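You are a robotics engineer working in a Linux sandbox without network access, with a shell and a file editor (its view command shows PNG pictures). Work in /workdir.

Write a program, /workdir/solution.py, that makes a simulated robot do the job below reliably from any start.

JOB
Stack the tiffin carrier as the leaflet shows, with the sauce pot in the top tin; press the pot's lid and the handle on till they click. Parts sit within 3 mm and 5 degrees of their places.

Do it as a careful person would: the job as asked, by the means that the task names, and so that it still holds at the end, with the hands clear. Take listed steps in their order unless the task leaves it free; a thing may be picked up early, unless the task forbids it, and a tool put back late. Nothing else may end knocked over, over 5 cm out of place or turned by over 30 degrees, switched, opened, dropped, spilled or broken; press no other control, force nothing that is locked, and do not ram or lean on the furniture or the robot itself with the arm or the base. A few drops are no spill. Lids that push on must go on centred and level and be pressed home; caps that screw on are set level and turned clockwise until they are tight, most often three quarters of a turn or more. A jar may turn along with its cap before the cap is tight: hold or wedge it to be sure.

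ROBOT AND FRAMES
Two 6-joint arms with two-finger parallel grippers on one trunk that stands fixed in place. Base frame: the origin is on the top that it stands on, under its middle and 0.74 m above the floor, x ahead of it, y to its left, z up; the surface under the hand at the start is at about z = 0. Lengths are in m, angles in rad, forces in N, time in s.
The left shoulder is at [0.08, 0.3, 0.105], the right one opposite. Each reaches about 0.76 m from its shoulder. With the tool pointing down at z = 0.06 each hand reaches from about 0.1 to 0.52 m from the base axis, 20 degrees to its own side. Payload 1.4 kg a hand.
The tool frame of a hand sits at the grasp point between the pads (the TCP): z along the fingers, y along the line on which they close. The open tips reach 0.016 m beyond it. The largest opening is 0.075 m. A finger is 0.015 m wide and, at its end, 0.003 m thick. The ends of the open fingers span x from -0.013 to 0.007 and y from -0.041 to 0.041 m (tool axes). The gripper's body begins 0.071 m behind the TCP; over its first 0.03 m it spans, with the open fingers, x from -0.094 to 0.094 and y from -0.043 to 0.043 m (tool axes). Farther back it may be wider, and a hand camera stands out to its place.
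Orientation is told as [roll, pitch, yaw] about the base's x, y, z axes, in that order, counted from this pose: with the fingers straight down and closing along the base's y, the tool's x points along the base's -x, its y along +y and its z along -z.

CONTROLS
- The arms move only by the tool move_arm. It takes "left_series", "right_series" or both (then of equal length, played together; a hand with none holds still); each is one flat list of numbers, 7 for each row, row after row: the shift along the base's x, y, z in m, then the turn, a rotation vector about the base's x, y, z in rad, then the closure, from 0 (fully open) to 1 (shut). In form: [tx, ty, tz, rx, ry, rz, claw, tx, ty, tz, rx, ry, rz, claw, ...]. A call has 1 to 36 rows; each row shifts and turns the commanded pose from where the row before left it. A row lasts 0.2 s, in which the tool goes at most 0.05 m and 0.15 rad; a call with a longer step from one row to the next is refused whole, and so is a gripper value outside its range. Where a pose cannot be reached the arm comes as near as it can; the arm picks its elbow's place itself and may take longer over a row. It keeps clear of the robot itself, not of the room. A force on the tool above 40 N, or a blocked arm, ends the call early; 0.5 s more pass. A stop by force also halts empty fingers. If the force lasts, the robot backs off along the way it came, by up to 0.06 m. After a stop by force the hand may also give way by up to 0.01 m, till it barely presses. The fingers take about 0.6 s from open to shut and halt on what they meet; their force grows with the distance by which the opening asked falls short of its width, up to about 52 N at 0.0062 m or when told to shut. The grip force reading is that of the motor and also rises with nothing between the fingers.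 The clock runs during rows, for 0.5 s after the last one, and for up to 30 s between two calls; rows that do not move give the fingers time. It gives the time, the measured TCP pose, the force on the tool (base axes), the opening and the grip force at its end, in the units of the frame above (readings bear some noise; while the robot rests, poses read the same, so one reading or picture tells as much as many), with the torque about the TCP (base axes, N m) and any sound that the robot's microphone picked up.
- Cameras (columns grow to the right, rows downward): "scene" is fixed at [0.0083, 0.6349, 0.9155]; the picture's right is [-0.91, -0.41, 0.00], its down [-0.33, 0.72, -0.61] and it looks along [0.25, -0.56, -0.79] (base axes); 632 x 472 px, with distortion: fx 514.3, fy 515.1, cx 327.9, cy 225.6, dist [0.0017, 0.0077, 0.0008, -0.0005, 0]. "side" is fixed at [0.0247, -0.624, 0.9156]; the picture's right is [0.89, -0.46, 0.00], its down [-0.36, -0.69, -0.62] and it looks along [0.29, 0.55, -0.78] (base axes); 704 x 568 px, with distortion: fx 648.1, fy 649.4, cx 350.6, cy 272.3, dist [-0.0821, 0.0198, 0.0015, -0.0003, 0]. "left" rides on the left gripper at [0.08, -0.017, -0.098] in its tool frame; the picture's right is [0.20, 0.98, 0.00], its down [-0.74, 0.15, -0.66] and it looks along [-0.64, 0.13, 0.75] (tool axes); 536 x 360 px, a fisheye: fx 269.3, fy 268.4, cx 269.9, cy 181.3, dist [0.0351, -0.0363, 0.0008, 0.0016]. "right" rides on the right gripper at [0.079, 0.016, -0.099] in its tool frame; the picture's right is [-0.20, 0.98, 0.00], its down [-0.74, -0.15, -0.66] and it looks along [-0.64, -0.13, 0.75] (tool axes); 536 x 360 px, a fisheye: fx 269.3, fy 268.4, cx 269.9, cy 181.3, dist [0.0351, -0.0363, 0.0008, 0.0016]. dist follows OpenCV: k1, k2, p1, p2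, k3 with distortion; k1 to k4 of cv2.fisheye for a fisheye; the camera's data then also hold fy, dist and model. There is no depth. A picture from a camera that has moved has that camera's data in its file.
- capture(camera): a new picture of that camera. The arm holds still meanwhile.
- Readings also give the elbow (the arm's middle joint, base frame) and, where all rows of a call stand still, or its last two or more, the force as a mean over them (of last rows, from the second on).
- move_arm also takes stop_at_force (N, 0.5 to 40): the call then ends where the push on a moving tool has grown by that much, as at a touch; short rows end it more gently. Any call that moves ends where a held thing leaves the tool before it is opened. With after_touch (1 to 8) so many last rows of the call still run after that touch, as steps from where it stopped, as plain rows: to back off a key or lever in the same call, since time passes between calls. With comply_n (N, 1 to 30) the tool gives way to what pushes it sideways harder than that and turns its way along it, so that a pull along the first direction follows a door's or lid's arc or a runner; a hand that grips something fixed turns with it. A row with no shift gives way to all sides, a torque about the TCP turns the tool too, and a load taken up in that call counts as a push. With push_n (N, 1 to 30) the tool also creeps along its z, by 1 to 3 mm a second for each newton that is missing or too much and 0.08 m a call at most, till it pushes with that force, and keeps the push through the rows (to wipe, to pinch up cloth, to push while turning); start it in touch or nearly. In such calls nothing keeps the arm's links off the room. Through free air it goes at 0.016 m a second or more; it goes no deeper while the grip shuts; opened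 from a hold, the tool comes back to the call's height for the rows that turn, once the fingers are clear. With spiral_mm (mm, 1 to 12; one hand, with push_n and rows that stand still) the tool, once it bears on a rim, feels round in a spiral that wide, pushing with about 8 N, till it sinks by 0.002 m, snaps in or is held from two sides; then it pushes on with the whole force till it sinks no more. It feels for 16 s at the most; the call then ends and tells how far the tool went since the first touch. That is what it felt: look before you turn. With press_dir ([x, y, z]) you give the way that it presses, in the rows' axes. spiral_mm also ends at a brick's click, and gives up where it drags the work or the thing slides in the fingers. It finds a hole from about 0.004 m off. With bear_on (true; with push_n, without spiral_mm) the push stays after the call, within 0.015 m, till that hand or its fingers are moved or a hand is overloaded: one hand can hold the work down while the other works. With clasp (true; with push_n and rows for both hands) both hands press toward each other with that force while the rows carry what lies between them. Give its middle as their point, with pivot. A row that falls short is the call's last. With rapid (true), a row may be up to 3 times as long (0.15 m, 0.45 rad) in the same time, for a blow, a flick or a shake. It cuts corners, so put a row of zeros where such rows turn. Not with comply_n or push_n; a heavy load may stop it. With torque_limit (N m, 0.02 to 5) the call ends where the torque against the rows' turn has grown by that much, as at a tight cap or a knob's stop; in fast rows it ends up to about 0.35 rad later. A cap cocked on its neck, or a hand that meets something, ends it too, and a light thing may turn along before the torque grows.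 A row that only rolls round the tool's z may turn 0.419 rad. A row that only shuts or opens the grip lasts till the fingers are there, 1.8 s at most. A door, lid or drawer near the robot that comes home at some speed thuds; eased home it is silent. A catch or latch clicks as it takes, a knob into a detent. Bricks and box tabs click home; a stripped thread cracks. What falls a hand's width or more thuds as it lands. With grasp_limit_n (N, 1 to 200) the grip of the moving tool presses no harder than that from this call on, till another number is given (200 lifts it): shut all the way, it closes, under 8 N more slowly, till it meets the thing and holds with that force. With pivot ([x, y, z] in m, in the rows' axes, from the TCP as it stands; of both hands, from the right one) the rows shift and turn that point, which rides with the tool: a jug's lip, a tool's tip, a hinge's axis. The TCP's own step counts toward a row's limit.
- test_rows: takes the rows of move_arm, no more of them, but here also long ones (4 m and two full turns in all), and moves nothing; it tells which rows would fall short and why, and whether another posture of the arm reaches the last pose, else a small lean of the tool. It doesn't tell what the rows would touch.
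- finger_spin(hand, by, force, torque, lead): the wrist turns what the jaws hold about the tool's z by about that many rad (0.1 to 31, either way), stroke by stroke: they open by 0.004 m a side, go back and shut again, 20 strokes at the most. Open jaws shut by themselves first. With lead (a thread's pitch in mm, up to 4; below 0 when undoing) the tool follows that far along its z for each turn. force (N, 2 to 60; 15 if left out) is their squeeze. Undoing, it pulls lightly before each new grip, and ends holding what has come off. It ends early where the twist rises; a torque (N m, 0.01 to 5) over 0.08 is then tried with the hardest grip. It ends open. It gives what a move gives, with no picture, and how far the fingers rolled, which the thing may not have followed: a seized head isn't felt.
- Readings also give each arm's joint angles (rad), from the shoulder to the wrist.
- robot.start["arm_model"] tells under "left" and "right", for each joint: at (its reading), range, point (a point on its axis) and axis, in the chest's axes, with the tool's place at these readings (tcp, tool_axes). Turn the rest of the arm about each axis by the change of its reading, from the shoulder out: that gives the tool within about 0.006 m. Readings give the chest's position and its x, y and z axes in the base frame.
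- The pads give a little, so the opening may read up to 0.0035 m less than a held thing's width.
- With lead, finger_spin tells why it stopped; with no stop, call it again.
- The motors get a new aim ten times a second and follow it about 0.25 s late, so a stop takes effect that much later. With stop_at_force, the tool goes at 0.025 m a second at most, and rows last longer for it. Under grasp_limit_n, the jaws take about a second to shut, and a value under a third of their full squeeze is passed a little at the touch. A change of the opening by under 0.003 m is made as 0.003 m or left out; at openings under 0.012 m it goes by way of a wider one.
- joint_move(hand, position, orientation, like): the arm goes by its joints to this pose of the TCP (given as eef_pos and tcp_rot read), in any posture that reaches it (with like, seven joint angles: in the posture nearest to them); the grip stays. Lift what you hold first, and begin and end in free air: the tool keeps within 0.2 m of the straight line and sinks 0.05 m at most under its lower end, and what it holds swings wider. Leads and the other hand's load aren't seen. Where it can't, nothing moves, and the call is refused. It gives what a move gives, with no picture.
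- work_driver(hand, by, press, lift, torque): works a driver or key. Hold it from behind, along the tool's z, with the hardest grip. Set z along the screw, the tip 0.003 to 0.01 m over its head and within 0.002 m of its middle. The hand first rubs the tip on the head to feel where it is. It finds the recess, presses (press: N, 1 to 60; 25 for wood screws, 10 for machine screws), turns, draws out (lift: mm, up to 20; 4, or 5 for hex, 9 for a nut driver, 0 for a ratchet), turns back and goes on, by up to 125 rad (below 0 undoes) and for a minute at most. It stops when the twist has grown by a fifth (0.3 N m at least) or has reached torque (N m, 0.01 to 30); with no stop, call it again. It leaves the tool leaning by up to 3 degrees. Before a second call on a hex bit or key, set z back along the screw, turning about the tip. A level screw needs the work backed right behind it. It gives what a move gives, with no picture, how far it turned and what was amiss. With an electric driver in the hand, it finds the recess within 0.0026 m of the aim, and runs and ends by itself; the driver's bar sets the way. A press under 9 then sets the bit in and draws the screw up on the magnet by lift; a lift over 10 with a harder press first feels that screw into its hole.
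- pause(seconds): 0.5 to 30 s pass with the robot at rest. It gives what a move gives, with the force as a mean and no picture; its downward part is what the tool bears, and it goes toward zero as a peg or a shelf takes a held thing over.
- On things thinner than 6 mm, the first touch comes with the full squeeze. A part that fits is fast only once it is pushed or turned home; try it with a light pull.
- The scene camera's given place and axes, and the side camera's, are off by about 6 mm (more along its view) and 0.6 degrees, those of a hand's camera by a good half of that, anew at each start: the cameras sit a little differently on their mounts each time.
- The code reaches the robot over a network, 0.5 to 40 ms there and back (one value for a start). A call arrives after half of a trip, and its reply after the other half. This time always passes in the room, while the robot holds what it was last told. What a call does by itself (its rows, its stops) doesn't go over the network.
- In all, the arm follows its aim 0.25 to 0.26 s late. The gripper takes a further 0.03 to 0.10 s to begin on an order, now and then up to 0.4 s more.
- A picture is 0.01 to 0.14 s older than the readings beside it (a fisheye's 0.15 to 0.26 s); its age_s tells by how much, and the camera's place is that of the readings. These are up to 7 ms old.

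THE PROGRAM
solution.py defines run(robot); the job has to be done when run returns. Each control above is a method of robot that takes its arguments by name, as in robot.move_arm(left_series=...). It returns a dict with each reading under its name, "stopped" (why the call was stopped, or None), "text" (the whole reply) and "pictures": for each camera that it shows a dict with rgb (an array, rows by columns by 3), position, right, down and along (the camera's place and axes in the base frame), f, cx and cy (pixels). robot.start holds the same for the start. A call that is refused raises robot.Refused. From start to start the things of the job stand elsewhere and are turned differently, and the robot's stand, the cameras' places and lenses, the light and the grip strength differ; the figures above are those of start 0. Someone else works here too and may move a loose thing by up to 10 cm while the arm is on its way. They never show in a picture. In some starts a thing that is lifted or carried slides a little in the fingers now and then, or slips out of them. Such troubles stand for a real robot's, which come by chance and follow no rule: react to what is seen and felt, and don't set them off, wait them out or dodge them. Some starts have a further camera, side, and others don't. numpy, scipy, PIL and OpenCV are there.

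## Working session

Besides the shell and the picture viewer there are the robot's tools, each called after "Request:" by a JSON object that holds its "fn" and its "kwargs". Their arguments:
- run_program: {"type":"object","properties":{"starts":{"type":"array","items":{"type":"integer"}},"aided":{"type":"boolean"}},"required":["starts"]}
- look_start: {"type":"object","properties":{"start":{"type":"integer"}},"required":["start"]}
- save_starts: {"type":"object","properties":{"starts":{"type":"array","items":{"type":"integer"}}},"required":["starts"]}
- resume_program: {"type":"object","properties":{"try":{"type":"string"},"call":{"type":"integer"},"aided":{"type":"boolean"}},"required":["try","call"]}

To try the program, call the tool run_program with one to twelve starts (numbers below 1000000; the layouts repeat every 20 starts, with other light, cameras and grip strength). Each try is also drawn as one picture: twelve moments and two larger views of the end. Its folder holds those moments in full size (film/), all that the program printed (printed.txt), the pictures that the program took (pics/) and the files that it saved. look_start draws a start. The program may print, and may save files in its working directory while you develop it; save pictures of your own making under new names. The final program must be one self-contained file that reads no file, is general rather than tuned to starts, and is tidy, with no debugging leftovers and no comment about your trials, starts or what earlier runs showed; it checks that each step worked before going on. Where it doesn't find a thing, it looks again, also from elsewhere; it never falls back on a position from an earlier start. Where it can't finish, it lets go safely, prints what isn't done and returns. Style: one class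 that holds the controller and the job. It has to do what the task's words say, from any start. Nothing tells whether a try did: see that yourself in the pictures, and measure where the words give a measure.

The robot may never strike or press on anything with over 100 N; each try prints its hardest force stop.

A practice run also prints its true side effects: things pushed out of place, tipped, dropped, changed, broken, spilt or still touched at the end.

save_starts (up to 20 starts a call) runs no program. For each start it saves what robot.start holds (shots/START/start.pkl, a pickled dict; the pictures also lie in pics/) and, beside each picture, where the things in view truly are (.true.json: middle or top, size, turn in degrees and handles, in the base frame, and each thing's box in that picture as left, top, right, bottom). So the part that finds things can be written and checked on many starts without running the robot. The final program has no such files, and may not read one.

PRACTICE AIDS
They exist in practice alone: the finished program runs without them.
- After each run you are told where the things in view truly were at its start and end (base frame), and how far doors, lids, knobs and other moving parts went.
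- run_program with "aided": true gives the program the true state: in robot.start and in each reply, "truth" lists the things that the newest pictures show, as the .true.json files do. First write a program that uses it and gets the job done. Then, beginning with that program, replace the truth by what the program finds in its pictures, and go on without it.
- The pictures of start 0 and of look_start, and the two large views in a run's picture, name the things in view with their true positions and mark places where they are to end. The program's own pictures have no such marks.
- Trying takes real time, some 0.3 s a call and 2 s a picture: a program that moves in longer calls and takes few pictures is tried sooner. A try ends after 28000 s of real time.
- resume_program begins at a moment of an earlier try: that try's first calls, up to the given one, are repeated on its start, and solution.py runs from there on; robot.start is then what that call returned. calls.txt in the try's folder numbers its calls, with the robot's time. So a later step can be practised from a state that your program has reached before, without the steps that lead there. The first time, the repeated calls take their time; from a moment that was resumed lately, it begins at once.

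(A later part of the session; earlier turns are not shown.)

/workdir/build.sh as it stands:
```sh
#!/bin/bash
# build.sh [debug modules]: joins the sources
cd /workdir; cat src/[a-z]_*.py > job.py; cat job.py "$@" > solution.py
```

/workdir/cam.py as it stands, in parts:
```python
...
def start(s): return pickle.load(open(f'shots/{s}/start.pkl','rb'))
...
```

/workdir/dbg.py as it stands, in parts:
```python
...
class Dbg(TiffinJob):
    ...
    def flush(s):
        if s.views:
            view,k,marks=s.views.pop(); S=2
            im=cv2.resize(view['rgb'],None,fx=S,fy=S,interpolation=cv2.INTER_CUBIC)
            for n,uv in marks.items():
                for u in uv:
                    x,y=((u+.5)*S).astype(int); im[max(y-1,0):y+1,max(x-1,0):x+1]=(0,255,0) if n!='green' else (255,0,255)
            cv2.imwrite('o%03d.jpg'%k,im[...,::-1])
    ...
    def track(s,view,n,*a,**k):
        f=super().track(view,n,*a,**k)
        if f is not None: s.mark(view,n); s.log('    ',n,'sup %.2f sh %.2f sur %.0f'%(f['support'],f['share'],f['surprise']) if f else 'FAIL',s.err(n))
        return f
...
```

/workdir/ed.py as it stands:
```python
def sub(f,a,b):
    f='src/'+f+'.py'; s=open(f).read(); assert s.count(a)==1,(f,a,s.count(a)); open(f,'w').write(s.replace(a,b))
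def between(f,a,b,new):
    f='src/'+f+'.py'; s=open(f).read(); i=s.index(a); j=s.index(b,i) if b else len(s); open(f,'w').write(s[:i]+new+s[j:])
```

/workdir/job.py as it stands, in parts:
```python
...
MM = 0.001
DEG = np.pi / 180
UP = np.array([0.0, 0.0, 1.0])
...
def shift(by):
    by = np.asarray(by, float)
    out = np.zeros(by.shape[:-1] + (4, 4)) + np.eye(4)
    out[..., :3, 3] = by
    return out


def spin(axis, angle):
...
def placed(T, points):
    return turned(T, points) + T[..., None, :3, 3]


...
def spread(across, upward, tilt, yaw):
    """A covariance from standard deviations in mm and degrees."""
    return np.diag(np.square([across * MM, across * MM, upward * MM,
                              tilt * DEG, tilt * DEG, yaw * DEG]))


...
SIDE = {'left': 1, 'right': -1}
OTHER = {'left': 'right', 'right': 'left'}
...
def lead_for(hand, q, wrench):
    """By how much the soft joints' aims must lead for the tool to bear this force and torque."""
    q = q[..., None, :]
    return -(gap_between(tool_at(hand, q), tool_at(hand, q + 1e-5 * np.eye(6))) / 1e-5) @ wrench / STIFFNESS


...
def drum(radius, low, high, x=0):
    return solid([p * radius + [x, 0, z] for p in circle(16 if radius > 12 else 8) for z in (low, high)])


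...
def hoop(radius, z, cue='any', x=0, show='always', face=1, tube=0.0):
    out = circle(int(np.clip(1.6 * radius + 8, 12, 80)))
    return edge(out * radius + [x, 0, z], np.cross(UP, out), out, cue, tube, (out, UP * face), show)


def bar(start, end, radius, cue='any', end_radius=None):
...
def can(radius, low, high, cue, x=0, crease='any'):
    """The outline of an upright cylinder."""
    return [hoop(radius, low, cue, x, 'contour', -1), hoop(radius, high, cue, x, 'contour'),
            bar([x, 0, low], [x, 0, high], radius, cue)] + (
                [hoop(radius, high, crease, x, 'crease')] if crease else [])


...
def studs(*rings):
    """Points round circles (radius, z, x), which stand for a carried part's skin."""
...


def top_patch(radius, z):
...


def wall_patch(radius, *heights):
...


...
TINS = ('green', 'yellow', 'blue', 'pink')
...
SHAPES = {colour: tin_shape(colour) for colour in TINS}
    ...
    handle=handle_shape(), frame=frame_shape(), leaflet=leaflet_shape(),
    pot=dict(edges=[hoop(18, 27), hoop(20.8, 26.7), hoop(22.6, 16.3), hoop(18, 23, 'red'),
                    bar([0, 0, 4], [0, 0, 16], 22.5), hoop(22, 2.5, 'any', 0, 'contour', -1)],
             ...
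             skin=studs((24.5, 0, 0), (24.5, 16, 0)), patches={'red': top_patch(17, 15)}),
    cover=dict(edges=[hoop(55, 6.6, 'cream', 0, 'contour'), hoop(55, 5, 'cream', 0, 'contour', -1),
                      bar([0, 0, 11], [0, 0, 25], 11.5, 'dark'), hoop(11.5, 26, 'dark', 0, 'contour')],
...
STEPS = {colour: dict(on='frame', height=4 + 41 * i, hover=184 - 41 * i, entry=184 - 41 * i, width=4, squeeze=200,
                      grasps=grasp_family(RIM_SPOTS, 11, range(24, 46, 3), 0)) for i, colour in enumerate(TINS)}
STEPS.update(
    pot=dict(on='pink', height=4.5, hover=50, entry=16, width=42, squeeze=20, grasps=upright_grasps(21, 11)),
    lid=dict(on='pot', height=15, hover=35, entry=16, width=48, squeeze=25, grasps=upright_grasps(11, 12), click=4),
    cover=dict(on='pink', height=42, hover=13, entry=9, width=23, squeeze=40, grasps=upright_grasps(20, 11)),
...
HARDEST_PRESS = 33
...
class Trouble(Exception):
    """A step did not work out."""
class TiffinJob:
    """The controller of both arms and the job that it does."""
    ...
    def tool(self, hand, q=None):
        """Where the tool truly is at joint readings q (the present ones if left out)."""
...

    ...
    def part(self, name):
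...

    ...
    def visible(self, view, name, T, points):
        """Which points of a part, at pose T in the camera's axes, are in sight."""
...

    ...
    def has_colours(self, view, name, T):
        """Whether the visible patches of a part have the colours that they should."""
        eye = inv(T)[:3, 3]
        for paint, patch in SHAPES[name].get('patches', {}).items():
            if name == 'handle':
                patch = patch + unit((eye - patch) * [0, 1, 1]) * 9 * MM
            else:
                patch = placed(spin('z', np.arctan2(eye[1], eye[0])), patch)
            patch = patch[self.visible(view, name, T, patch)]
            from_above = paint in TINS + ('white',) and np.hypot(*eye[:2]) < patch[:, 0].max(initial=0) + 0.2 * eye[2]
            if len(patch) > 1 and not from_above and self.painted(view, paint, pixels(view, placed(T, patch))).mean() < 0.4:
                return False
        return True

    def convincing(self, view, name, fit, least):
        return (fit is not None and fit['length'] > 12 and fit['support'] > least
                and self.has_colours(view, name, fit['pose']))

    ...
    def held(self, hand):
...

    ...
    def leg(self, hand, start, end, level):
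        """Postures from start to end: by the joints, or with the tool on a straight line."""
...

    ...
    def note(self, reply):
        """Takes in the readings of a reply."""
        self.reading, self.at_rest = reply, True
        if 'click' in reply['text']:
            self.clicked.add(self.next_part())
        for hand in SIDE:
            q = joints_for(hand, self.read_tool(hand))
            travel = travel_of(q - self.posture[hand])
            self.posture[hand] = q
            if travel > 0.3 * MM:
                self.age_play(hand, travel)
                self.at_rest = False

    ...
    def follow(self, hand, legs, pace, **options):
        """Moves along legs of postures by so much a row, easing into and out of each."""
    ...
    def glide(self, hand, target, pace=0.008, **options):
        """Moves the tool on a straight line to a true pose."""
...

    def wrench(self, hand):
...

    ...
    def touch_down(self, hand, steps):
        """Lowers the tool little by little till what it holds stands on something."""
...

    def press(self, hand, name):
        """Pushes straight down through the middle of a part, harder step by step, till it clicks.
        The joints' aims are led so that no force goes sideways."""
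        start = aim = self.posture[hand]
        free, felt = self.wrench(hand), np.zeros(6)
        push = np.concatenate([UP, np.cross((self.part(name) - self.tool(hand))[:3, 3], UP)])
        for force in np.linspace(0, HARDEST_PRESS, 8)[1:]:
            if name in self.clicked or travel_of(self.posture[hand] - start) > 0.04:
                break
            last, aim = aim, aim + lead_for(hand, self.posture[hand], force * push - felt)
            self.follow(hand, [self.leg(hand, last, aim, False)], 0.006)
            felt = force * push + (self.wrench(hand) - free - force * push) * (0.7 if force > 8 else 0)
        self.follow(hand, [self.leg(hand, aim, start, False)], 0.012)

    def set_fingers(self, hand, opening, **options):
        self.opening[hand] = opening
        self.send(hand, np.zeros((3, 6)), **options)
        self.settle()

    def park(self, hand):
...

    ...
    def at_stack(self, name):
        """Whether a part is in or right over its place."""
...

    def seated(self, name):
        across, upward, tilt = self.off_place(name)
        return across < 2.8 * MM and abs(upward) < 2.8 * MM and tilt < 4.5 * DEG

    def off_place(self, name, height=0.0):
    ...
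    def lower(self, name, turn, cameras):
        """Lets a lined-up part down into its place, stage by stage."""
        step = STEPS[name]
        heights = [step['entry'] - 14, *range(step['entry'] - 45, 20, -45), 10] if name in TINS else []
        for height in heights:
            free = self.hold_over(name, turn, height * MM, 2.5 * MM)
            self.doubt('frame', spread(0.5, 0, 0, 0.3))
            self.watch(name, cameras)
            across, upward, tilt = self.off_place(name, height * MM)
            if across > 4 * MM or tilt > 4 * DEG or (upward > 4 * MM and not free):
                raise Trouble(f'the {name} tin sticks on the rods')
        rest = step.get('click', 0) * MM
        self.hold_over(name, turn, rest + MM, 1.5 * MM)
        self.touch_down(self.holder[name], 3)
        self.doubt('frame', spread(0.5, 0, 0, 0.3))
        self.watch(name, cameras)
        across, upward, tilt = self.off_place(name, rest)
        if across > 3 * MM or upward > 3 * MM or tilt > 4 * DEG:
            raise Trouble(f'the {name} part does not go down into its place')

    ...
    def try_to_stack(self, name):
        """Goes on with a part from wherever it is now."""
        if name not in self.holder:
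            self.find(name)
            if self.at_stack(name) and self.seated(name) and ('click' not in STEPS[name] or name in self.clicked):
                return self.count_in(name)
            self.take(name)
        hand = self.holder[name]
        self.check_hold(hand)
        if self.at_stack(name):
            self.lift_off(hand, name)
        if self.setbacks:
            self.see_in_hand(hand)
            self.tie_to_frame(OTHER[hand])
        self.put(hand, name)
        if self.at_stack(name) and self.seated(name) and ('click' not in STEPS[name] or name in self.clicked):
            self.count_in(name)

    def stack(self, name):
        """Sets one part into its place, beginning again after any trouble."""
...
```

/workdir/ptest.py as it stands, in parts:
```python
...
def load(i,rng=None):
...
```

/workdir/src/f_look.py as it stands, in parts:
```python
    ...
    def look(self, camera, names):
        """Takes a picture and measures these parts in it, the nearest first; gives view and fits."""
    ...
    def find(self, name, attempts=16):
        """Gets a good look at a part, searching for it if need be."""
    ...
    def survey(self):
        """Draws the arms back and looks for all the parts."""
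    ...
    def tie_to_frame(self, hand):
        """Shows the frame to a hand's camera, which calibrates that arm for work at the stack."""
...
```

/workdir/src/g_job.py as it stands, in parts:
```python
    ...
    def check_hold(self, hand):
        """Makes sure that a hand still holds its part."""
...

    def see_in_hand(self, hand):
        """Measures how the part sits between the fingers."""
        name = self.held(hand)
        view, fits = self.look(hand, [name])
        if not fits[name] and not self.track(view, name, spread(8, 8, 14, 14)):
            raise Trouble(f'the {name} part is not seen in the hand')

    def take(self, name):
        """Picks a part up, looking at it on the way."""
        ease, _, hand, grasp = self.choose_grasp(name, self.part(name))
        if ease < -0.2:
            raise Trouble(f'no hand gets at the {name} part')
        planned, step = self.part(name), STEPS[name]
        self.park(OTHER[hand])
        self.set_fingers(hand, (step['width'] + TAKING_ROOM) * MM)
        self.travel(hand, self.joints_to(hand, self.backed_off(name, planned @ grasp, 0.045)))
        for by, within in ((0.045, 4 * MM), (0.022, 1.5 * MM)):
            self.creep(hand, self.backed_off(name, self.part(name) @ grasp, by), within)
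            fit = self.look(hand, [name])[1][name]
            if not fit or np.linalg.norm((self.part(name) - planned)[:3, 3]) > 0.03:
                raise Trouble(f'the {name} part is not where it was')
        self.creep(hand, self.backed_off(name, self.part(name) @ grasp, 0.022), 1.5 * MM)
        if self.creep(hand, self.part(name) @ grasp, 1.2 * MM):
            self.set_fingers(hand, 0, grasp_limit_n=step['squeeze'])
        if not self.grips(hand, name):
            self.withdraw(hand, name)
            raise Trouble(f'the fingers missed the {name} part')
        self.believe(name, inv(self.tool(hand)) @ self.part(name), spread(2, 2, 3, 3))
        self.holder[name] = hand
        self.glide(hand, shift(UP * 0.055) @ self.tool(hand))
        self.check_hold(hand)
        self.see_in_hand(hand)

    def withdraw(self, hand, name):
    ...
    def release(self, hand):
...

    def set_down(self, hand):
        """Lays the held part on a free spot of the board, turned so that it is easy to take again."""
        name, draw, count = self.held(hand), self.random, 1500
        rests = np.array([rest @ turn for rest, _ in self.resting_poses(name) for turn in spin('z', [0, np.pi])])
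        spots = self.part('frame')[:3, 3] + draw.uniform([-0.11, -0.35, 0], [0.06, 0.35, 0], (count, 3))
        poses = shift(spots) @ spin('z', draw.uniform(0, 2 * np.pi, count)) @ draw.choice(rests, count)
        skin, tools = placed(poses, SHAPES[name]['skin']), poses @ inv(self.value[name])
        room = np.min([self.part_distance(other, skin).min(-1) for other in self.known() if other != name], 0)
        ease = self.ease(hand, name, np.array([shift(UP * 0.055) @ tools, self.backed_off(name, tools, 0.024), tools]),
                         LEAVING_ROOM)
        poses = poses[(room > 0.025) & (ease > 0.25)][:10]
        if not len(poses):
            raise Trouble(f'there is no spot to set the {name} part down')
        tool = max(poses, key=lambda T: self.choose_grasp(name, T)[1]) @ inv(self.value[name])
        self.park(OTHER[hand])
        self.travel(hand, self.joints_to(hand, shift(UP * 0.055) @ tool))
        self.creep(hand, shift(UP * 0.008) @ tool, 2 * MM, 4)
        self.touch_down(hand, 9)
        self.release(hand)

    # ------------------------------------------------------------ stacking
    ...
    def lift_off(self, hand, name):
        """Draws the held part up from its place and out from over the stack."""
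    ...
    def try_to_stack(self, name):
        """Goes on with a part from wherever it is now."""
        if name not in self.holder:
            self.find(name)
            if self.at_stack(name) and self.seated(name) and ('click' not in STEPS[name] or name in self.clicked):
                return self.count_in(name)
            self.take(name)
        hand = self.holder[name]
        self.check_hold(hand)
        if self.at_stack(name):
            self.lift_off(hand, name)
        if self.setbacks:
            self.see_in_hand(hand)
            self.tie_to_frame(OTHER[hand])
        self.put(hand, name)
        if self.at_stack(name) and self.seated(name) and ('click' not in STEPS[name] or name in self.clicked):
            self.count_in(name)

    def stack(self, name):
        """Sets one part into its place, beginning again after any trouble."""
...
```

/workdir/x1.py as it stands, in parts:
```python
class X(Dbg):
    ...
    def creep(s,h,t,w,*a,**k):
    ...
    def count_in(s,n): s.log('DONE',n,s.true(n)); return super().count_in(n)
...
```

```bash
cd /workdir && export OMP_NUM_THREADS=1 && cat > t.py <<'E'
from ed import *
between('a_geo',"    pot=dict(edges=[hoop(18, 27)","    cover=dict(edges=",'''    pot=dict(edges=[hoop(18, 26.8, 'red', 0, 'contour', -1), hoop(17.5, 22, 'red'), hoop(20.1, 25.6), hoop(20, 15.3),
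                    hoop(22.1, 14.4), hoop(20.8, 0.7, 'any', 0, 'contour', -1),
                    bar([0, 0, 4], [0, 0, 14], 21.8, 'any', 22.2), bar([0, 0, 17], [0, 0, 25], 20.5)],
             solids=[drum(22.2, 1, 15), drum(20.3, 15, 26.8)], hollow=(18, 26.8, 22),
             skin=studs((22, 0, 0), (22, 27, 0)), patches={'red': top_patch(6, 22), 'white': wall_patch(22.2, 7, 13)}),
    lid=dict(edges=can(24.4, 0, 14.2, 'red', crease=None), solids=[drum(24.4, 0, 15)],
             skin=studs((24.5, 0, 0), (24.5, 16, 0)), patches={'red': top_patch(17, 15)}),
''')
sub('a_geo',"pot=dict(on='pink', height=4.5,","pot=dict(on='pink', height=7.2,")
sub('a_geo',"lid=dict(on='pot', height=15, hover=35, entry=16, width=48, squeeze=25,","lid=dict(on='pot', height=14, hover=35, entry=17, width=48, squeeze=200,")
sub('b_see',"""        return (fit is not None and fit['length'] > 12 and fit['support'] > least
                and self.has_colours(view, name, fit['pose']))""","""        return (fit is not None and fit['length'] > 12 and fit['support'] > least
                and (name in self.holder or self.has_colours(view, name, fit['pose'])))""")
sub('b_see',"""            patch = patch[self.visible(view, name, T, patch)]
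""","""            if name == 'lid' and eye[2] < 0.6 * np.hypot(*eye[:2]):
                patch = placed(spin('z', np.arctan2(eye[1], eye[0])), wall_patch(24.4, 4, 10))
            patch = patch[self.visible(view, name, T, patch)]
""")
sub('e_move',"""        if 'click' in reply['text']:
""","""        if any(sound in str(reply.get('heard')) for sound in ('click', 'snap')):
""")
between('e_move',"        start = aim = self.posture[hand]\n","    def set_fingers",'''        aim, height = self.posture[hand], self.tool(hand)[2, 3]
        free, felt = self.wrench(hand), np.zeros(6)
        push = np.concatenate([UP, np.cross((self.part(name) - self.tool(hand))[:3, 3], UP)])
        for force in np.linspace(0, HARDEST_PRESS, 9)[1:]:
            if name in self.clicked or height - self.tool(hand)[2, 3] > 0.02:
                break
            last, aim = aim, aim + lead_for(hand, self.posture[hand], force * push - felt)
            if not self.follow(hand, [self.leg(hand, last, aim, False)], 0.006) and self.reading_was_stopped:
                return
            felt = force * push + (self.wrench(hand) - free - force * push) * (0.7 if force > 8 else 0)
        self.follow(hand, [self.leg(hand, aim, self.posture[hand], False)], 0.012)

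''')
E
python t.py; grep -n "stopped" src/*.py; grep -h "out of reach" runs/*/printed.txt runs/*/log.txt | head -3 | cut -c1-400;  grep -h "stopped" runs/01*/log.txt | cut -c1-260 | sort | uniq -c | sort -rn | head
```

```text
src/e_move.py:27:            if self.reading['stopped'] or 'out of reach' in self.reading['text']:
src/e_move.py:101:            if not self.follow(hand, [self.leg(hand, last, aim, False)], 0.006) and self.reading_was_stopped:
right hand out of reach, approached as far as the arm can: row 1 (row 1: joint 4 at its end (1 is at the shoulder); short by 0.015 m and 0.0 rad)
dict_keys(['stopped', 'text', 'time', 'left_eef_pos', 'left_tcp_rot', 'left_force', 'left_torque', 'left_finger_gap', 'left_finger_force', 'left_joint angles', 'left_elbow', 'right_eef_pos', 'right_tcp_rot', 'right_force', 'right_torque', 'right_finger_gap', 'right_finger_force', 'right_joint angles', 'right_elbow', 'right hand out of reach, approached as far as the arm can', "right joints allow a
[7|17]    ! move_arm {'left hand out of reach, approached as far as the arm can': "row 22 (row 22: the arm can't take that pose from this posture; short by 0.011 m and 0.087 rad)"}
      1 [868|1488]    ! move_arm {'stopped': 'stopped in row 7 (right hand): the force on the tool passed its limit at 54 N (the readings are from after the stop); the commanded pose is now the measured one', 'stops so far': '1, the hardest at 54 N', 'stopped in row 7
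```

```bash
cd /workdir && export OMP_NUM_THREADS=1 && cat > t.py <<'E'
from ed import *
between('e_move',"        aim, height = self.posture[hand], self.tool(hand)[2, 3]\n","    def set_fingers",'''        aim, height = self.posture[hand], self.tool(hand)[2, 3]
        free, felt = self.wrench(hand), np.zeros(6)
        push = np.concatenate([UP, np.cross((self.part(name) - self.tool(hand))[:3, 3], UP)])
        for force in np.linspace(0, HARDEST_PRESS, 9)[1:]:
            if name in self.clicked or height - self.tool(hand)[2, 3] > 0.02:
                break
            last, aim = aim, aim + lead_for(hand, self.posture[hand], force * push - felt)
            if not self.follow(hand, [self.leg(hand, last, aim, False)], 0.006):
                break
            felt = force * push + (self.wrench(hand) - free - force * push) * (0.7 if force > 8 else 0)
        for _ in range(4):
            felt = self.wrench(hand) - free
            if felt[2] < 3.5:
                break
            last, aim = aim, aim - 0.8 * lead_for(hand, self.posture[hand], felt)
            self.follow(hand, [self.leg(hand, last, aim, False)], 0.012)

''')
sub('g_job',"""        return across < 2.8 * MM and abs(upward) < 2.8 * MM and tilt < 4.5 * DEG
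""","""        return (across < (4.5 if 'guides' in SHAPES[name] else 3) * MM and abs(upward) < 3 * MM and tilt < 4.5 * DEG
                and ('click' not in STEPS[name] or name in self.clicked))
""")
sub('g_job',"""            if self.at_stack(name) and self.seated(name) and ('click' not in STEPS[name] or name in self.clicked):
                return self.count_in(name)""","""            if self.at_stack(name) and self.seated(name):
                return self.count_in(name)""")
sub('g_job',"""        if self.at_stack(name) and self.seated(name) and ('click' not in STEPS[name] or name in self.clicked):
            self.count_in(name)""","""        if self.at_stack(name) and self.seated(name):
            self.count_in(name)""")
sub('g_job',"""        if across > 3 * MM or upward > 3 * MM or tilt > 4 * DEG:
            raise Trouble(f'the {name} part does not go down into its place')""","""        if max(across, upward) > (5 if name in TINS else 3.5) * MM or tilt > 4 * DEG:
            raise Trouble(f'the {name} part does not go down into its place')""")
sub('g_job',"if across > 4 * MM or tilt > 4 * DEG or (upward > 4 * MM and not free):","if across > 5 * MM or tilt > 4 * DEG or (upward > 4 * MM and not free):")
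E
python t.py; cat >> x1.py <<'E'
E
cat > x3.py <<'E'
def run(robot):
    J=X(robot)
    s=pickle.load(open(RESUME,'rb')); st=pickle.load(open(RESUME.rsplit('/',1)[0]+'/start.pkl','rb'))
    import types
    K=TiffinJob(types.SimpleNamespace(start=st)); J.lenses,J.mount,J.balance=K.lenses,K.mount,K.balance
    for a,b in s['state'].items(): setattr(J,a,b)
    J.truth=s['truth']; J.robot.n=s['call']
    try:
        for name in STEPS:
            if name not in J.done: J.stack(name)
        for h in SIDE: J.park(h)
    finally:
        J.flush()
E
grep -n "PIC 9[89]\|PIC 100\|DONE pink" runs/014_start159/log.txt; grep -n "DONE pink\|PIC 109\|PIC 108" runs/014_start0/log.txt; sed -n 470,476p runs/014_start159/calls.txt | cut -c1-150
```

```text
443:[462|692] PIC 98 right
448:[463|693] PIC 99 left
453:[463|693] DONE pink ([0.406, 0.101, 0.158], 89.0, 0, [0.135, 0.18])
457:[473|707] PIC 100 left
517:[498|802] PIC 108 left
520:[498|802] DONE pink ([0.355, 0.001, 0.158], -90.0, 0, [0.135, 0.18])
524:[508|815] PIC 109 left
470 759.3 s move_arm
471 760.4 s pause
472 761.4 s pause
473 761.4 s capture
474 763.2 s move_arm
475 769.2 s move_arm
476 770.2 s pause
```

```bash
cd /workdir && export OMP_NUM_THREADS=1 && cat > t.py <<'E'
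from ed import *
between('g_job',"    def see_in_hand(self, hand):","    def take(self",'''    def see_in_hand(self, hand):
        """Measures how the part sits between the fingers; tells whether it was seen."""
        name = self.held(hand)
        view, fits = self.look(hand, [name])
        return bool(fits[name] or self.track(view, name, spread(8, 8, 14, 14)))

''')
sub('g_job',"""        self.glide(hand, shift(UP * 0.055) @ self.tool(hand))
        self.check_hold(hand)
        self.see_in_hand(hand)
""","""        if self.at_stack(name):
            self.see_in_hand(hand)
            return
        taken = self.tool(hand)
        self.glide(hand, shift(UP * 0.055) @ taken)
        self.check_hold(hand)
        if not self.see_in_hand(hand):
            self.put_down(hand, taken)
            raise Trouble(f'the {name} part is not seen in the hand')
""")
sub('g_job',"""        self.creep(hand, shift(UP * 0.008) @ tool, 2 * MM, 4)
        self.touch_down(hand, 9)
        self.release(hand)
""","""        self.put_down(hand, tool)
""")
sub('g_job',"""    def set_down(self, hand):""","""    def put_down(self, hand, tool):
        \"\"\"Lowers the held part onto what is under it, at about this pose of the tool, and lets go.\"\"\"
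        self.creep(hand, shift(UP * 0.008) @ tool, 2 * MM, 4)
        self.touch_down(hand, 9)
        self.release(hand)

    def set_down(self, hand):""")
sub('g_job',"""        if self.setbacks:
            self.see_in_hand(hand)
            self.tie_to_frame(OTHER[hand])
""","""        if self.setbacks:
            self.tie_to_frame(OTHER[hand])
            if not self.see_in_hand(hand) or self.setbacks % 3 == 0 and not fresh:
                return self.set_down(hand)
""")
sub('g_job',"""        if name not in self.holder:
            self.find(name)
""","""        fresh = name not in self.holder
        if fresh:
            self.find(name)
""")
open('src/g_job.py','a').write('''
    def stand_clear(self, hand):
        """Sets down whatever a hand still holds and draws its arm back."""
        for _ in range(3):
            with contextlib.suppress(Trouble, self.robot.Refused):
                name = self.held(hand)
                if name and self.at_stack(name):
                    self.lift_off(hand, name)
                if name:
                    self.set_down(hand)
                return self.park(hand)
        print(f'The {hand} arm could not be drawn back.')

    def work(self):
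        """Does the job, leaves the hands clear and tells what is not done."""
        try:
            self.survey()
            for name in STEPS:
                self.stack(name)
        except (Trouble, self.robot.Refused) as trouble:
            print(f'Stopped, because {trouble}.')
        for hand in sorted(SIDE, key=lambda hand: -self.tool(hand)[0, 3]):
            self.stand_clear(hand)
        missing = [name for name in STEPS if name not in self.done]
        print('Not in place: ' + ', '.join(missing) + '.' if missing else 'The tiffin carrier is stacked and closed.')


def run(robot):
    TiffinJob(robot).work()
''')
s=open('x1.py').read(); s=s[:s.index('def run(robot)')]+'''def run(robot):
    J=X(robot)
    try: J.work()
    finally:
        J.flush(); print(*[l.strip()[:90] for l in open('log.txt') if 'TROUBLE' in l or 'heard' in l or 'SETDOWN' in l][:14],sep='\\n'); print(J.robot.n,'calls')
'''
open('x1.py','w').write(s)
E
python t.py; ./build.sh dbg.py x1.py; python -c "import solution"; free -m; grep -n "def find" -A14 src/f_look.py | head -5
```

```text
               total        used        free      shared  buff/cache   available
Mem:            3984         397        3464          13         346        3587
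Swap:              0           0           0
81:    def find(self, name, attempts=16):
82-        """Gets a good look at a part, searching for it if need be."""
83-        for attempt in range(attempts):
84-            if attempt % 4 == 2 or not (attempt or self.hints[name] or name in self.value):
85-                self.scan_from_afar()
```

Request:
{"fn": "run_program", "kwargs": {"starts": [216,203,205,207], "aided": true}}

```text
start 216: the program ran to its end; ended at 1316 s after 840 calls; force stops 0; side effects: none; picture: runs/015_start216/film.png
truly, at the start (base frame, m): green tiffin tin middle [0.531, -0.345, 0.031], turned -146.0 degrees; yellow tiffin tin middle [0.222, 0.219, 0.03], turned -39.0 degrees; blue tiffin tin middle [0.222, -0.036, 0.03], turned 159.0 degrees; pink tiffin tin middle [0.538, 0.327, 0.031], turned -36.0 degrees; white sauce pot middle [0.359, 0.358, 0.022], turned 29.0 degrees; cream tiffin cover middle [0.47, 0.165, 0.022], turned -90.0 degrees; red pot lid middle [0.378, -0.276, 0.016], turned -164.0 degrees; tiffin handle middle [0.5, -0.085, 0.019], turned 93.0 degrees; tiffin frame middle [0.405, 0.0, 0.113], turned -90.0 degrees; grey drying board middle [0.385, 0.0, 0.004], turned -90.0 degrees; label feeder middle [0.321, -0.65, 0.038], turned -90.0 degrees; delivery label middle [0.295, -0.65, 0.075], turned -90.0 degrees; tiffin carrier leaflet middle [0.637, 0.0, 0.133], turned -90.0 degrees
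truly, at the end (base frame, m): green tiffin tin middle [0.405, 0.001, 0.035], turned -90.0 degrees; yellow tiffin tin middle [0.406, 0.0, 0.076], turned -90.0 degrees; blue tiffin tin middle [0.405, 0.0, 0.117], turned 90.0 degrees; pink tiffin tin middle [0.405, 0.0, 0.158], turned -90.0 degrees; white sauce pot middle [0.404, -0.001, 0.155], turned -1.0 degrees; cream tiffin cover middle [0.406, -0.001, 0.19], turned -109.0 degrees; red pot lid middle [0.404, -0.001, 0.166], turned -104.0 degrees; tiffin handle middle [0.405, 0.0, 0.234], turned 90.0 degrees; delivery label middle [0.295, -0.65, 0.075], turned -90.0 degrees; tiffin frame middle [0.405, 0.0, 0.113], turned -90.0 degrees; grey drying board middle [0.385, 0.0, 0.004], turned -90.0 degrees; label feeder middle [0.321, -0.65, 0.038], turned -90.0 degrees; prawn dumpling pack middle [0.125, -0.665, 0.02], turned -87.0 degrees
The tiffin carrier is stacked and closed.
[646|979]    ! move_arm {'heard': 'snap'}
[821|1331]    ! move_arm {'heard': 'snap'}
840 calls

start 203: the program ran to its end; ended at 1598 s after 1040 calls; force stops 0; side effects: none; picture: runs/015_start203/film.png
truly, at the start (base frame, m): green tiffin tin middle [0.505, -0.291, 0.031], turned -145.0 degrees; yellow tiffin tin middle [0.213, 0.218, 0.029], turned 76.0 degrees; blue tiffin tin middle [0.235, 0.016, 0.031], turned 176.0 degrees; pink tiffin tin middle [0.449, 0.455, 0.031], turned 29.0 degrees; white sauce pot middle [0.312, 0.352, 0.022], turned 28.0 degrees; cream tiffin cover middle [0.47, 0.265, 0.022], turned -90.0 degrees; red pot lid middle [0.338, -0.248, 0.016], turned -47.0 degrees; tiffin handle middle [0.432, -0.053, 0.019], turned -126.0 degrees; tiffin frame middle [0.405, 0.1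, 0.113], turned -90.0 degrees; grey drying board middle [0.385, 0.1, 0.004], turned -90.0 degrees; label feeder middle [0.321, -0.55, 0.038], turned -90.0 degrees; delivery label middle [0.295, -0.55, 0.075], turned -90.0 degrees; tiffin carrier leaflet middle [0.637, 0.1, 0.133], turned -90.0 degrees; prawn dumpling pack middle [0.125, -0.565, 0.02], turned -87.0 degrees
truly, at the end (base frame, m): green tiffin tin middle [0.406, 0.099, 0.035], turned -89.0 degrees; yellow tiffin tin middle [0.405, 0.099, 0.076], turned 91.0 degrees; blue tiffin tin middle [0.406, 0.1, 0.117], turned 91.0 degrees; pink tiffin tin middle [0.405, 0.1, 0.158], turned -89.0 degrees; white sauce pot middle [0.406, 0.1, 0.155], turned 4.0 degrees; cream tiffin cover middle [0.405, 0.099, 0.19], turned -121.0 degrees; red pot lid middle [0.406, 0.1, 0.166], turned 2.0 degrees; tiffin handle middle [0.405, 0.099, 0.234], turned 91.0 degrees; delivery label middle [0.295, -0.55, 0.075], turned -90.0 degrees; label feeder middle [0.321, -0.55, 0.038], turned -90.0 degrees; tiffin frame middle [0.405, 0.099, 0.113], turned -89.0 degrees; grey drying board middle [0.385, 0.1, 0.004], turned -90.0 degrees; prawn dumpling pack middle [0.125, -0.565, 0.02], turned -87.0 degrees; chicken dumpling pack middle [0.025, -0.565, 0.02], turned -87.0 degrees
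The tiffin carrier is stacked and closed.
[315|410] TROUBLE the yellow part slipped out of the fingers
[460|611] TROUBLE the blue part slipped out of the fingers
[827|1186]    ! move_arm {'heard': 'snap'}
[1016|1534]    ! move_arm {'heard': 'snap'}
1040 calls

start 205: the program ran to its end; ended at 1428 s after 898 calls; force stops 0; side effects: none; picture: runs/015_start205/film.png
truly, at the start (base frame, m): green tiffin tin middle [0.501, -0.319, 0.031], turned -31.0 degrees; yellow tiffin tin middle [0.263, 0.19, 0.031], turned -39.0 degrees; blue tiffin tin middle [0.221, -0.17, 0.029], turned 139.0 degrees; pink tiffin tin middle [0.505, 0.427, 0.03], turned 47.0 degrees; white sauce pot middle [0.317, 0.397, 0.022], turned -36.0 degrees; cream tiffin cover middle [0.47, 0.165, 0.022], turned -90.0 degrees; red pot lid middle [0.336, -0.375, 0.016], turned -164.0 degrees; tiffin handle middle [0.453, -0.16, 0.037], turned 0.0 degrees; tiffin frame middle [0.405, 0.0, 0.113], turned -90.0 degrees; grey drying board middle [0.385, 0.0, 0.004], turned -90.0 degrees; label feeder middle [0.321, -0.65, 0.038], turned -90.0 degrees; delivery label middle [0.295, -0.65, 0.075], turned -90.0 degrees; tiffin carrier leaflet middle [0.637, 0.0, 0.133], turned -90.0 degrees
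truly, at the end (base frame, m): green tiffin tin middle [0.406, 0.001, 0.035], turned 90.0 degrees; yellow tiffin tin middle [0.406, 0.0, 0.076], turned -90.0 degrees; blue tiffin tin middle [0.405, 0.0, 0.117], turned 90.0 degrees; pink tiffin tin middle [0.405, 0.001, 0.158], turned -90.0 degrees; white sauce pot middle [0.405, 0.001, 0.155], turned -83.0 degrees; cream tiffin cover middle [0.404, 0.001, 0.19], turned -118.0 degrees; red pot lid middle [0.405, 0.001, 0.166], turned -91.0 degrees; tiffin handle middle [0.453, -0.16, 0.037], turned 0.0 degrees; delivery label middle [0.295, -0.65, 0.075], turned -90.0 degrees; tiffin frame middle [0.405, 0.0, 0.113], turned -90.0 degrees; grey drying board middle [0.385, 0.0, 0.004], turned -90.0 degrees; label feeder middle [0.321, -0.65, 0.038], turned -90.0 degrees; prawn dumpling pack middle [0.125, -0.665, 0.02], turned -87.0 degrees
Stopped, because the handle part is not where it was.
Not in place: handle.
[468|773] TROUBLE the pot part is not seen at the stack
[519|858] TROUBLE the pot part is not seen at the stack
[660|1160]    ! move_arm {'heard': 'snap'}
[781|1349] TROUBLE the handle part is not where it was
[796|1363] TROUBLE the handle part is not where it was
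[812|1376] TROUBLE the handle part is not where it was
[828|1396] TROUBLE the handle part is not where it was
[846|1411] TROUBLE the handle part is not where it was
[860|1423] TROUBLE the handle part is not where it was
[878|1439] TROUBLE the handle part is not where it was
[896|1456] TROUBLE the handle part is not where it was
898 calls

start 207: the program ran to its end; ended at 1894 s after 1155 calls; force stops 0; side effects: none; picture: runs/015_start207/film.png
truly, at the start (base frame, m): green tiffin tin middle [0.526, -0.255, 0.031], turned -161.0 degrees; yellow tiffin tin middle [0.263, 0.319, 0.031], turned 110.0 degrees; blue tiffin tin middle [0.218, -0.119, 0.029], turned -66.0 degrees; pink tiffin tin middle [0.488, 0.441, 0.031], turned 150.0 degrees; white sauce pot middle [0.33, 0.485, 0.022], turned -103.0 degrees; cream tiffin cover middle [0.47, 0.265, 0.022], turned -90.0 degrees; red pot lid middle [0.338, -0.288, 0.016], turned 25.0 degrees; tiffin handle middle [0.453, -0.06, 0.037], turned 0.0 degrees; tiffin frame middle [0.405, 0.1, 0.113], turned -90.0 degrees; grey drying board middle [0.385, 0.1, 0.004], turned -90.0 degrees; label feeder middle [0.321, -0.55, 0.038], turned -90.0 degrees; delivery label middle [0.295, -0.55, 0.075], turned -90.0 degrees; tiffin carrier leaflet middle [0.644, 0.099, 0.133], turned -90.0 degrees; prawn dumpling pack middle [0.125, -0.565, 0.02], turned -87.0 degrees
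truly, at the end (base frame, m): green tiffin tin middle [0.405, 0.101, 0.035], turned -90.0 degrees; yellow tiffin tin middle [0.404, 0.101, 0.076], turned 90.0 degrees; blue tiffin tin middle [0.405, 0.1, 0.117], turned -90.0 degrees; pink tiffin tin middle [0.405, 0.099, 0.158], turned 90.0 degrees; white sauce pot middle [0.406, 0.099, 0.155], turned -159.0 degrees; cream tiffin cover middle [0.406, 0.1, 0.19], turned -109.0 degrees; red pot lid middle [0.406, 0.099, 0.166], turned 16.0 degrees; tiffin handle middle [0.405, 0.1, 0.234], turned -90.0 degrees; delivery label middle [0.295, -0.55, 0.075], turned -90.0 degrees; label feeder middle [0.321, -0.55, 0.038], turned -90.0 degrees; tiffin frame middle [0.405, 0.1, 0.113], turned -90.0 degrees; grey drying board middle [0.385, 0.1, 0.004], turned -90.0 degrees; prawn dumpling pack middle [0.125, -0.565, 0.02], turned -87.0 degrees; chicken dumpling pack middle [0.025, -0.565, 0.02], turned -87.0 degrees
The tiffin carrier is stacked and closed.
[297|433] TROUBLE the blue part is not where it was
[508|739] TROUBLE the pink part does not line up
[676|996]    ! move_arm {'stopped': 'stopped in row 11 (right hand): the held thing left t
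[678|997] TROUBLE the lid part slipped out of the fingers
[781|1193]    ! move_arm {'heard': 'snap'}
[887|1358] TROUBLE the handle part is not where it was
[907|1381] TROUBLE the handle part is not where it was
[927|1407] TROUBLE the handle part is not where it was
[946|1432] TROUBLE the handle part is not where it was
[972|1459] TROUBLE the handle part is not where it was
[1001|1487] TROUBLE the handle part is not where it was
[1023|1517] TROUBLE the handle part is not where it was
[1131|1698]    ! move_arm {'heard': 'snap'}
1155 calls
```

View /workdir/runs/015_start216/film.png

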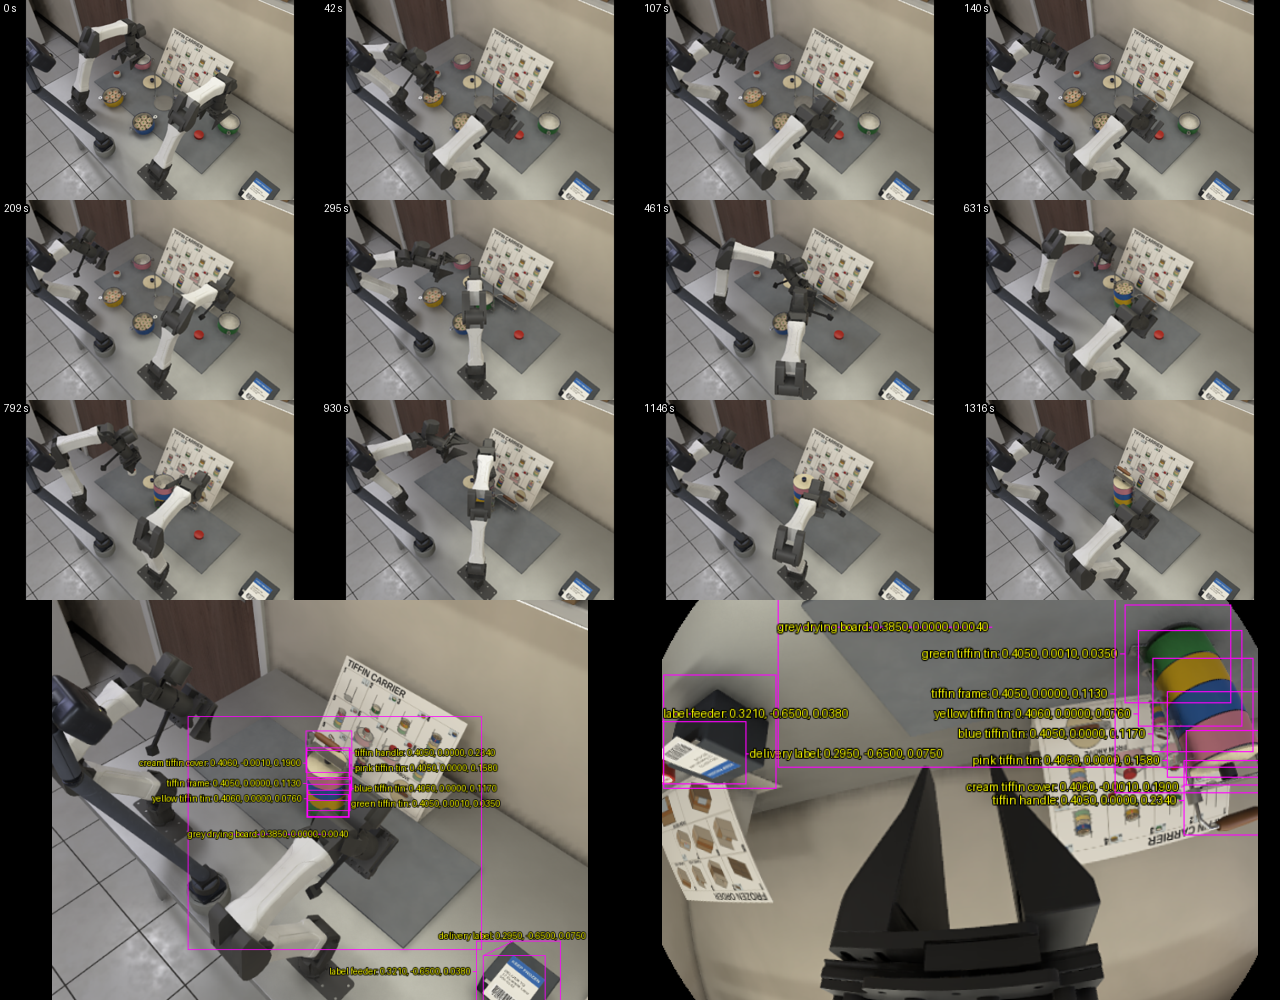

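```bash
cd /workdir; awk '/DONE cover/{f=1} f' runs/015_start205/log.txt | grep -vE "route|(blue|green|yellow|pink|cover|frame) sup" | head -50 | cut -c1-190; echo ======; awk '/DONE cover/{f=1} f' runs/015_start216/log.txt | grep -vE "route|creep|(blue|green|yellow|pink|cover) sup" | head -90 | cut -c1-190
```

```text
[762|1330] DONE cover ([0.405, 0.001, 0.19], -117.0, 0, [0.176, 0.204])
[762|1330] FIND handle
[769|1339] PIC 161 right
[769|1339]      handle sup 0.78 sh 0.97 sur 9 e[16.7 -2.1 -1.3] y0.1 t0/0
[769|1340] GRASP handle right take 0.97 both 0.18 lean 55
[773|1344]   creep 0 [-0.3 -0.1 -0.9  0.1  0.2 -0.5] [-0.4 -0.3  1.1]
[774|1345] PIC 162 right
[774|1345]      handle sup 0.79 sh 0.68 sur 4 e[16.7 -2.  -1.3] y-0.0 t0/0
[780|1349]   creep 6 [-0.8 -0.8 -0.8 -0.1  0.1  0.1] [ 0.   0.3 -0.3]
[781|1349] PIC 163 right
[781|1349]      handle FAIL e[16.7 -2.  -1.3] y-0.0 t0/0
[781|1349] TROUBLE the handle part is not where it was
[781|1349] FIND handle
[786|1354] PIC 164 right
[786|1354]      handle sup 0.76 sh 0.85 sur 9 e[16.8 -2.1 -1.4] y-0.0 t0/0
[786|1355] GRASP handle right take 0.27 both 0.27 lean 56
[790|1358]   creep 0 [-1.   0.5 -1.1 -0.2  0.  -0.1] [-0.4  0.2  0.3]
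[791|1359] PIC 165 right
[791|1359]      handle sup 0.74 sh 0.71 sur 4 e[16.9 -2.  -1.4] y0.0 t0/0
[795|1362]   creep 4 [-0.4 -0.3 -0.1  0.   0.2  0.2] [-0.4  0.5  0.5]
[796|1363] PIC 166 right
[796|1363]      handle FAIL e[16.9 -2.  -1.4] y0.0 t0/0
[796|1363] TROUBLE the handle part is not where it was
[796|1363] FIND handle
[802|1368] PIC 167 right
[802|1368]      handle sup 0.84 sh 0.79 sur 7 e[16.9 -2.1 -1.4] y0.1 t0/0
[802|1368] GRASP handle right take 0.29 both 0.29 lean 56
[807|1372]   creep 0 [-1.1  1.  -1.4 -0.4 -0.2 -0.1] [-0.7 -0.3 -0.4]
[808|1373] PIC 168 right
[808|1373]      handle sup 0.76 sh 0.69 sur 2 e[16.9 -2.1 -1.4] y0.1 t0/0
[811|1376]   creep 3 [ 1.4 -0.1  0.2  0.4 -0.  -0.1] [-0.8  0.4 -0.6]
[812|1376] PIC 169 right
[812|1376]      handle FAIL e[16.9 -2.1 -1.4] y0.1 t0/0
[812|1376] TROUBLE the handle part is not where it was
[812|1376] FIND handle
[818|1387] PIC 170 right
[818|1387]      handle sup 0.76 sh 0.97 sur 4 e[17.  -2.1 -1.5] y0.1 t0/0
[818|1387] GRASP handle right take 0.24 both 0.24 lean 56
[822|1392]   creep 0 [-0.8  1.2 -0.5 -0.1 -0.  -0.2] [-0.4 -0.5  0.5]
[823|1392] PIC 171 right
[823|1392]      handle sup 0.77 sh 0.74 sur 2 e[17.  -2.  -1.4] y0.0 t0/0
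[827|1395]   creep 4 [-0.2  0.2 -0.   0.  -0.2  0.1] [-1.1 -0.1  0.3]
[828|1396] PIC 172 right
[828|1396]      handle FAIL e[17.  -2.  -1.4] y0.0 t0/0
[828|1396] TROUBLE the handle part is not where it was
[828|1396] FIND handle
[835|1402] PIC 173 right
[835|1402]      handle sup 0.81 sh 0.80 sur 7 e[17.1 -2.1 -1.4] y0.0 t0/0
[835|1402] GRASP handle right take 0.12 both 0.12 lean 56
[839|1406]   creep 0 [ 0.1  1.  -1.6 -0.2 -0.2 -0.1] [0.1 0.  0.8]
======
[732|1135] DONE cover ([0.406, -0.001, 0.19], -109.0, 0, [0.176, 0.204])
[732|1135] FIND handle
[739|1145] PIC 155 right
[739|1146]      handle sup 0.64 sh 0.78 sur 17 e[ 8.3  9.5 -0.7] y0.4 t94/95
[739|1146]      frame sup 0.78 sh 0.33 sur 2 e[ 6.4  8.  -0.6] y0.3 t0/0
[739|1146] GRASP handle right take 0.26 both 0.26 lean 100
[746|1156] PIC 156 right
[746|1156]      handle sup 0.67 sh 0.73 sur 9 e[ 8.1  9.5 -0.6] y0.4 t95/95
[749|1158] PIC 157 right
[749|1158]      handle sup 0.83 sh 0.70 sur 5 e[ 8.   9.5 -0.6] y0.4 t95/95
[762|1171]   GAP 0.0165 force 52 [-1.  -1.1 -0.2]
[765|1178] PIC 158 right
[765|1179]      handle sup 0.81 sh 0.56 sur 0 e[6.9 8.3 0.1] y0.8 t95/95
[771|1193] OBS ['left', 'right']
[777|1235] PIC 159 left
[777|1235]      handle sup 0.59 sh 0.63 sur 4 e[ 5.9  8.2 -0.5] y0.4 t1/2
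[778|1237] PIC 160 right
[778|1237]      cover FAIL e[6.4 8.6 0.1] t0/0
[778|1237]      handle sup 0.69 sh 0.55 sur 1 e[ 5.9  8.1 -0.5] y0.5 t1/2
[785|1247] PIC 161 left
[785|1247]      handle sup 0.51 sh 0.86 sur 2 e[ 6.6  6.9 -0.9] y0.3 t0/1
[786|1248] PIC 162 right
[786|1248]      handle sup 0.77 sh 0.56 sur 7 e[ 7.   8.  -0.2] y0.4 t0/1
[786|1248]   off handle h18: 2.2 1.4 t0.2 [ 0.6 -0.3  0. ] ([0.404, 0.002, 0.255], 90.0, 1) ([0.405, 0.0, 0.113], -90.0)
[795|1258] PIC 163 left
[795|1258]      handle sup 0.58 sh 0.87 sur 2 e[ 6.6  8.7 -0.5] y0.2 t0/1
[796|1259] PIC 164 right
[796|1259]      handle sup 0.76 sh 0.56 sur 3 e[ 6.8  8.8 -0.2] y0.3 t0/1
[796|1259]   off handle h15: 0.4 0.5 t0.2 [ 0.  -0.6 -1.5] ([0.405, -0.001, 0.251], 90.0, 1) ([0.405, 0.0, 0.113], -90.0)
[809|1285] PIC 165 left
[809|1285]      handle sup 0.61 sh 0.87 sur 3 e[ 6.8  8.1 -0.5] y0.4 t1/0
[810|1287] PIC 166 right
[810|1287]      handle sup 0.73 sh 0.56 sur 7 e[ 6.7  7.9 -0.2] y0.4 t0/0
[810|1287]   off handle h4: 0.7 -4.5 t0.3 [0.3 0.  0.7] ([0.405, 0.0, 0.235], 90.0, 0) ([0.405, 0.0, 0.113], -90.0)
[813|1299]   push [ 0.4  0.8  4.2  0.  -0.3 -0. ] [400.3   3.6 249.7] [ 1.08  0.21  2.33 -1.12  0.84 -1.8 ] {'lid'}
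[815|1307]   push [ 1.3  1.2  8.6  0.1 -0.3 -0. ] [400.1   3.9 247.7] [ 1.08  0.24  2.35 -1.05  0.86 -1.78] {'lid'}
[817|1314]   push [-0.6  0.1 12.8  0.  -0.1  0. ] [400.1   5.1 245.4] [ 1.09  0.26  2.37 -0.98  0.86 -1.76] {'lid'}
[820|1325]   push [ 0.2 -0.  16.1  0.1 -0.4 -0. ] [399.6   6.7 243.5] [ 1.09  0.28  2.39 -0.91  0.87 -1.74] {'lid'}
[821|1331]    ! move_arm {'heard': 'snap'}
[822|1334]   push [ 1.6  1.  19.9  0.1 -0.4  0. ] [399.6   7.8 235.8] [ 1.09  0.3   2.41 -0.85  0.89 -1.72] {'handle', 'lid'}
[824|1345]   push [-1.2 -2.   1.9 -0.  -0.3 -0. ] [399.    5.6 248.6] [ 1.09  0.21  2.31 -1.15  0.79 -1.81] {'handle', 'lid'}
[824|1345] PRESS {'handle', 'lid'}
[825|1345] PIC 167 left
[825|1346]      handle sup 0.59 sh 0.88 sur 1 e[ 7.2 10.6 -0.2] y0.5 t0/0
[826|1347] PIC 168 right
[826|1348]      handle sup 0.77 sh 0.55 sur 5 e[ 7.   9.6 -0.6] y0.7 t0/0
[833|1361] PIC 169 left
[833|1361]      handle sup 0.56 sh 0.89 sur 0 e[ 6.9  9.8 -0.6] y0.5 t1/0
[834|1362] PIC 170 right
[834|1362]      handle sup 0.62 sh 0.68 sur 5 e[ 6.7  8.9 -0.7] y0.8 t1/0
[834|1362]   off handle h0: 1.4 -2.0 t0.7 ([0.405, 0.0, 0.234], 90.0, 0) ([0.405, 0.0, 0.113], -90.0)
[834|1362] DONE handle ([0.405, 0.0, 0.234], 90.0, 0, [0.205, 0.262])
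```

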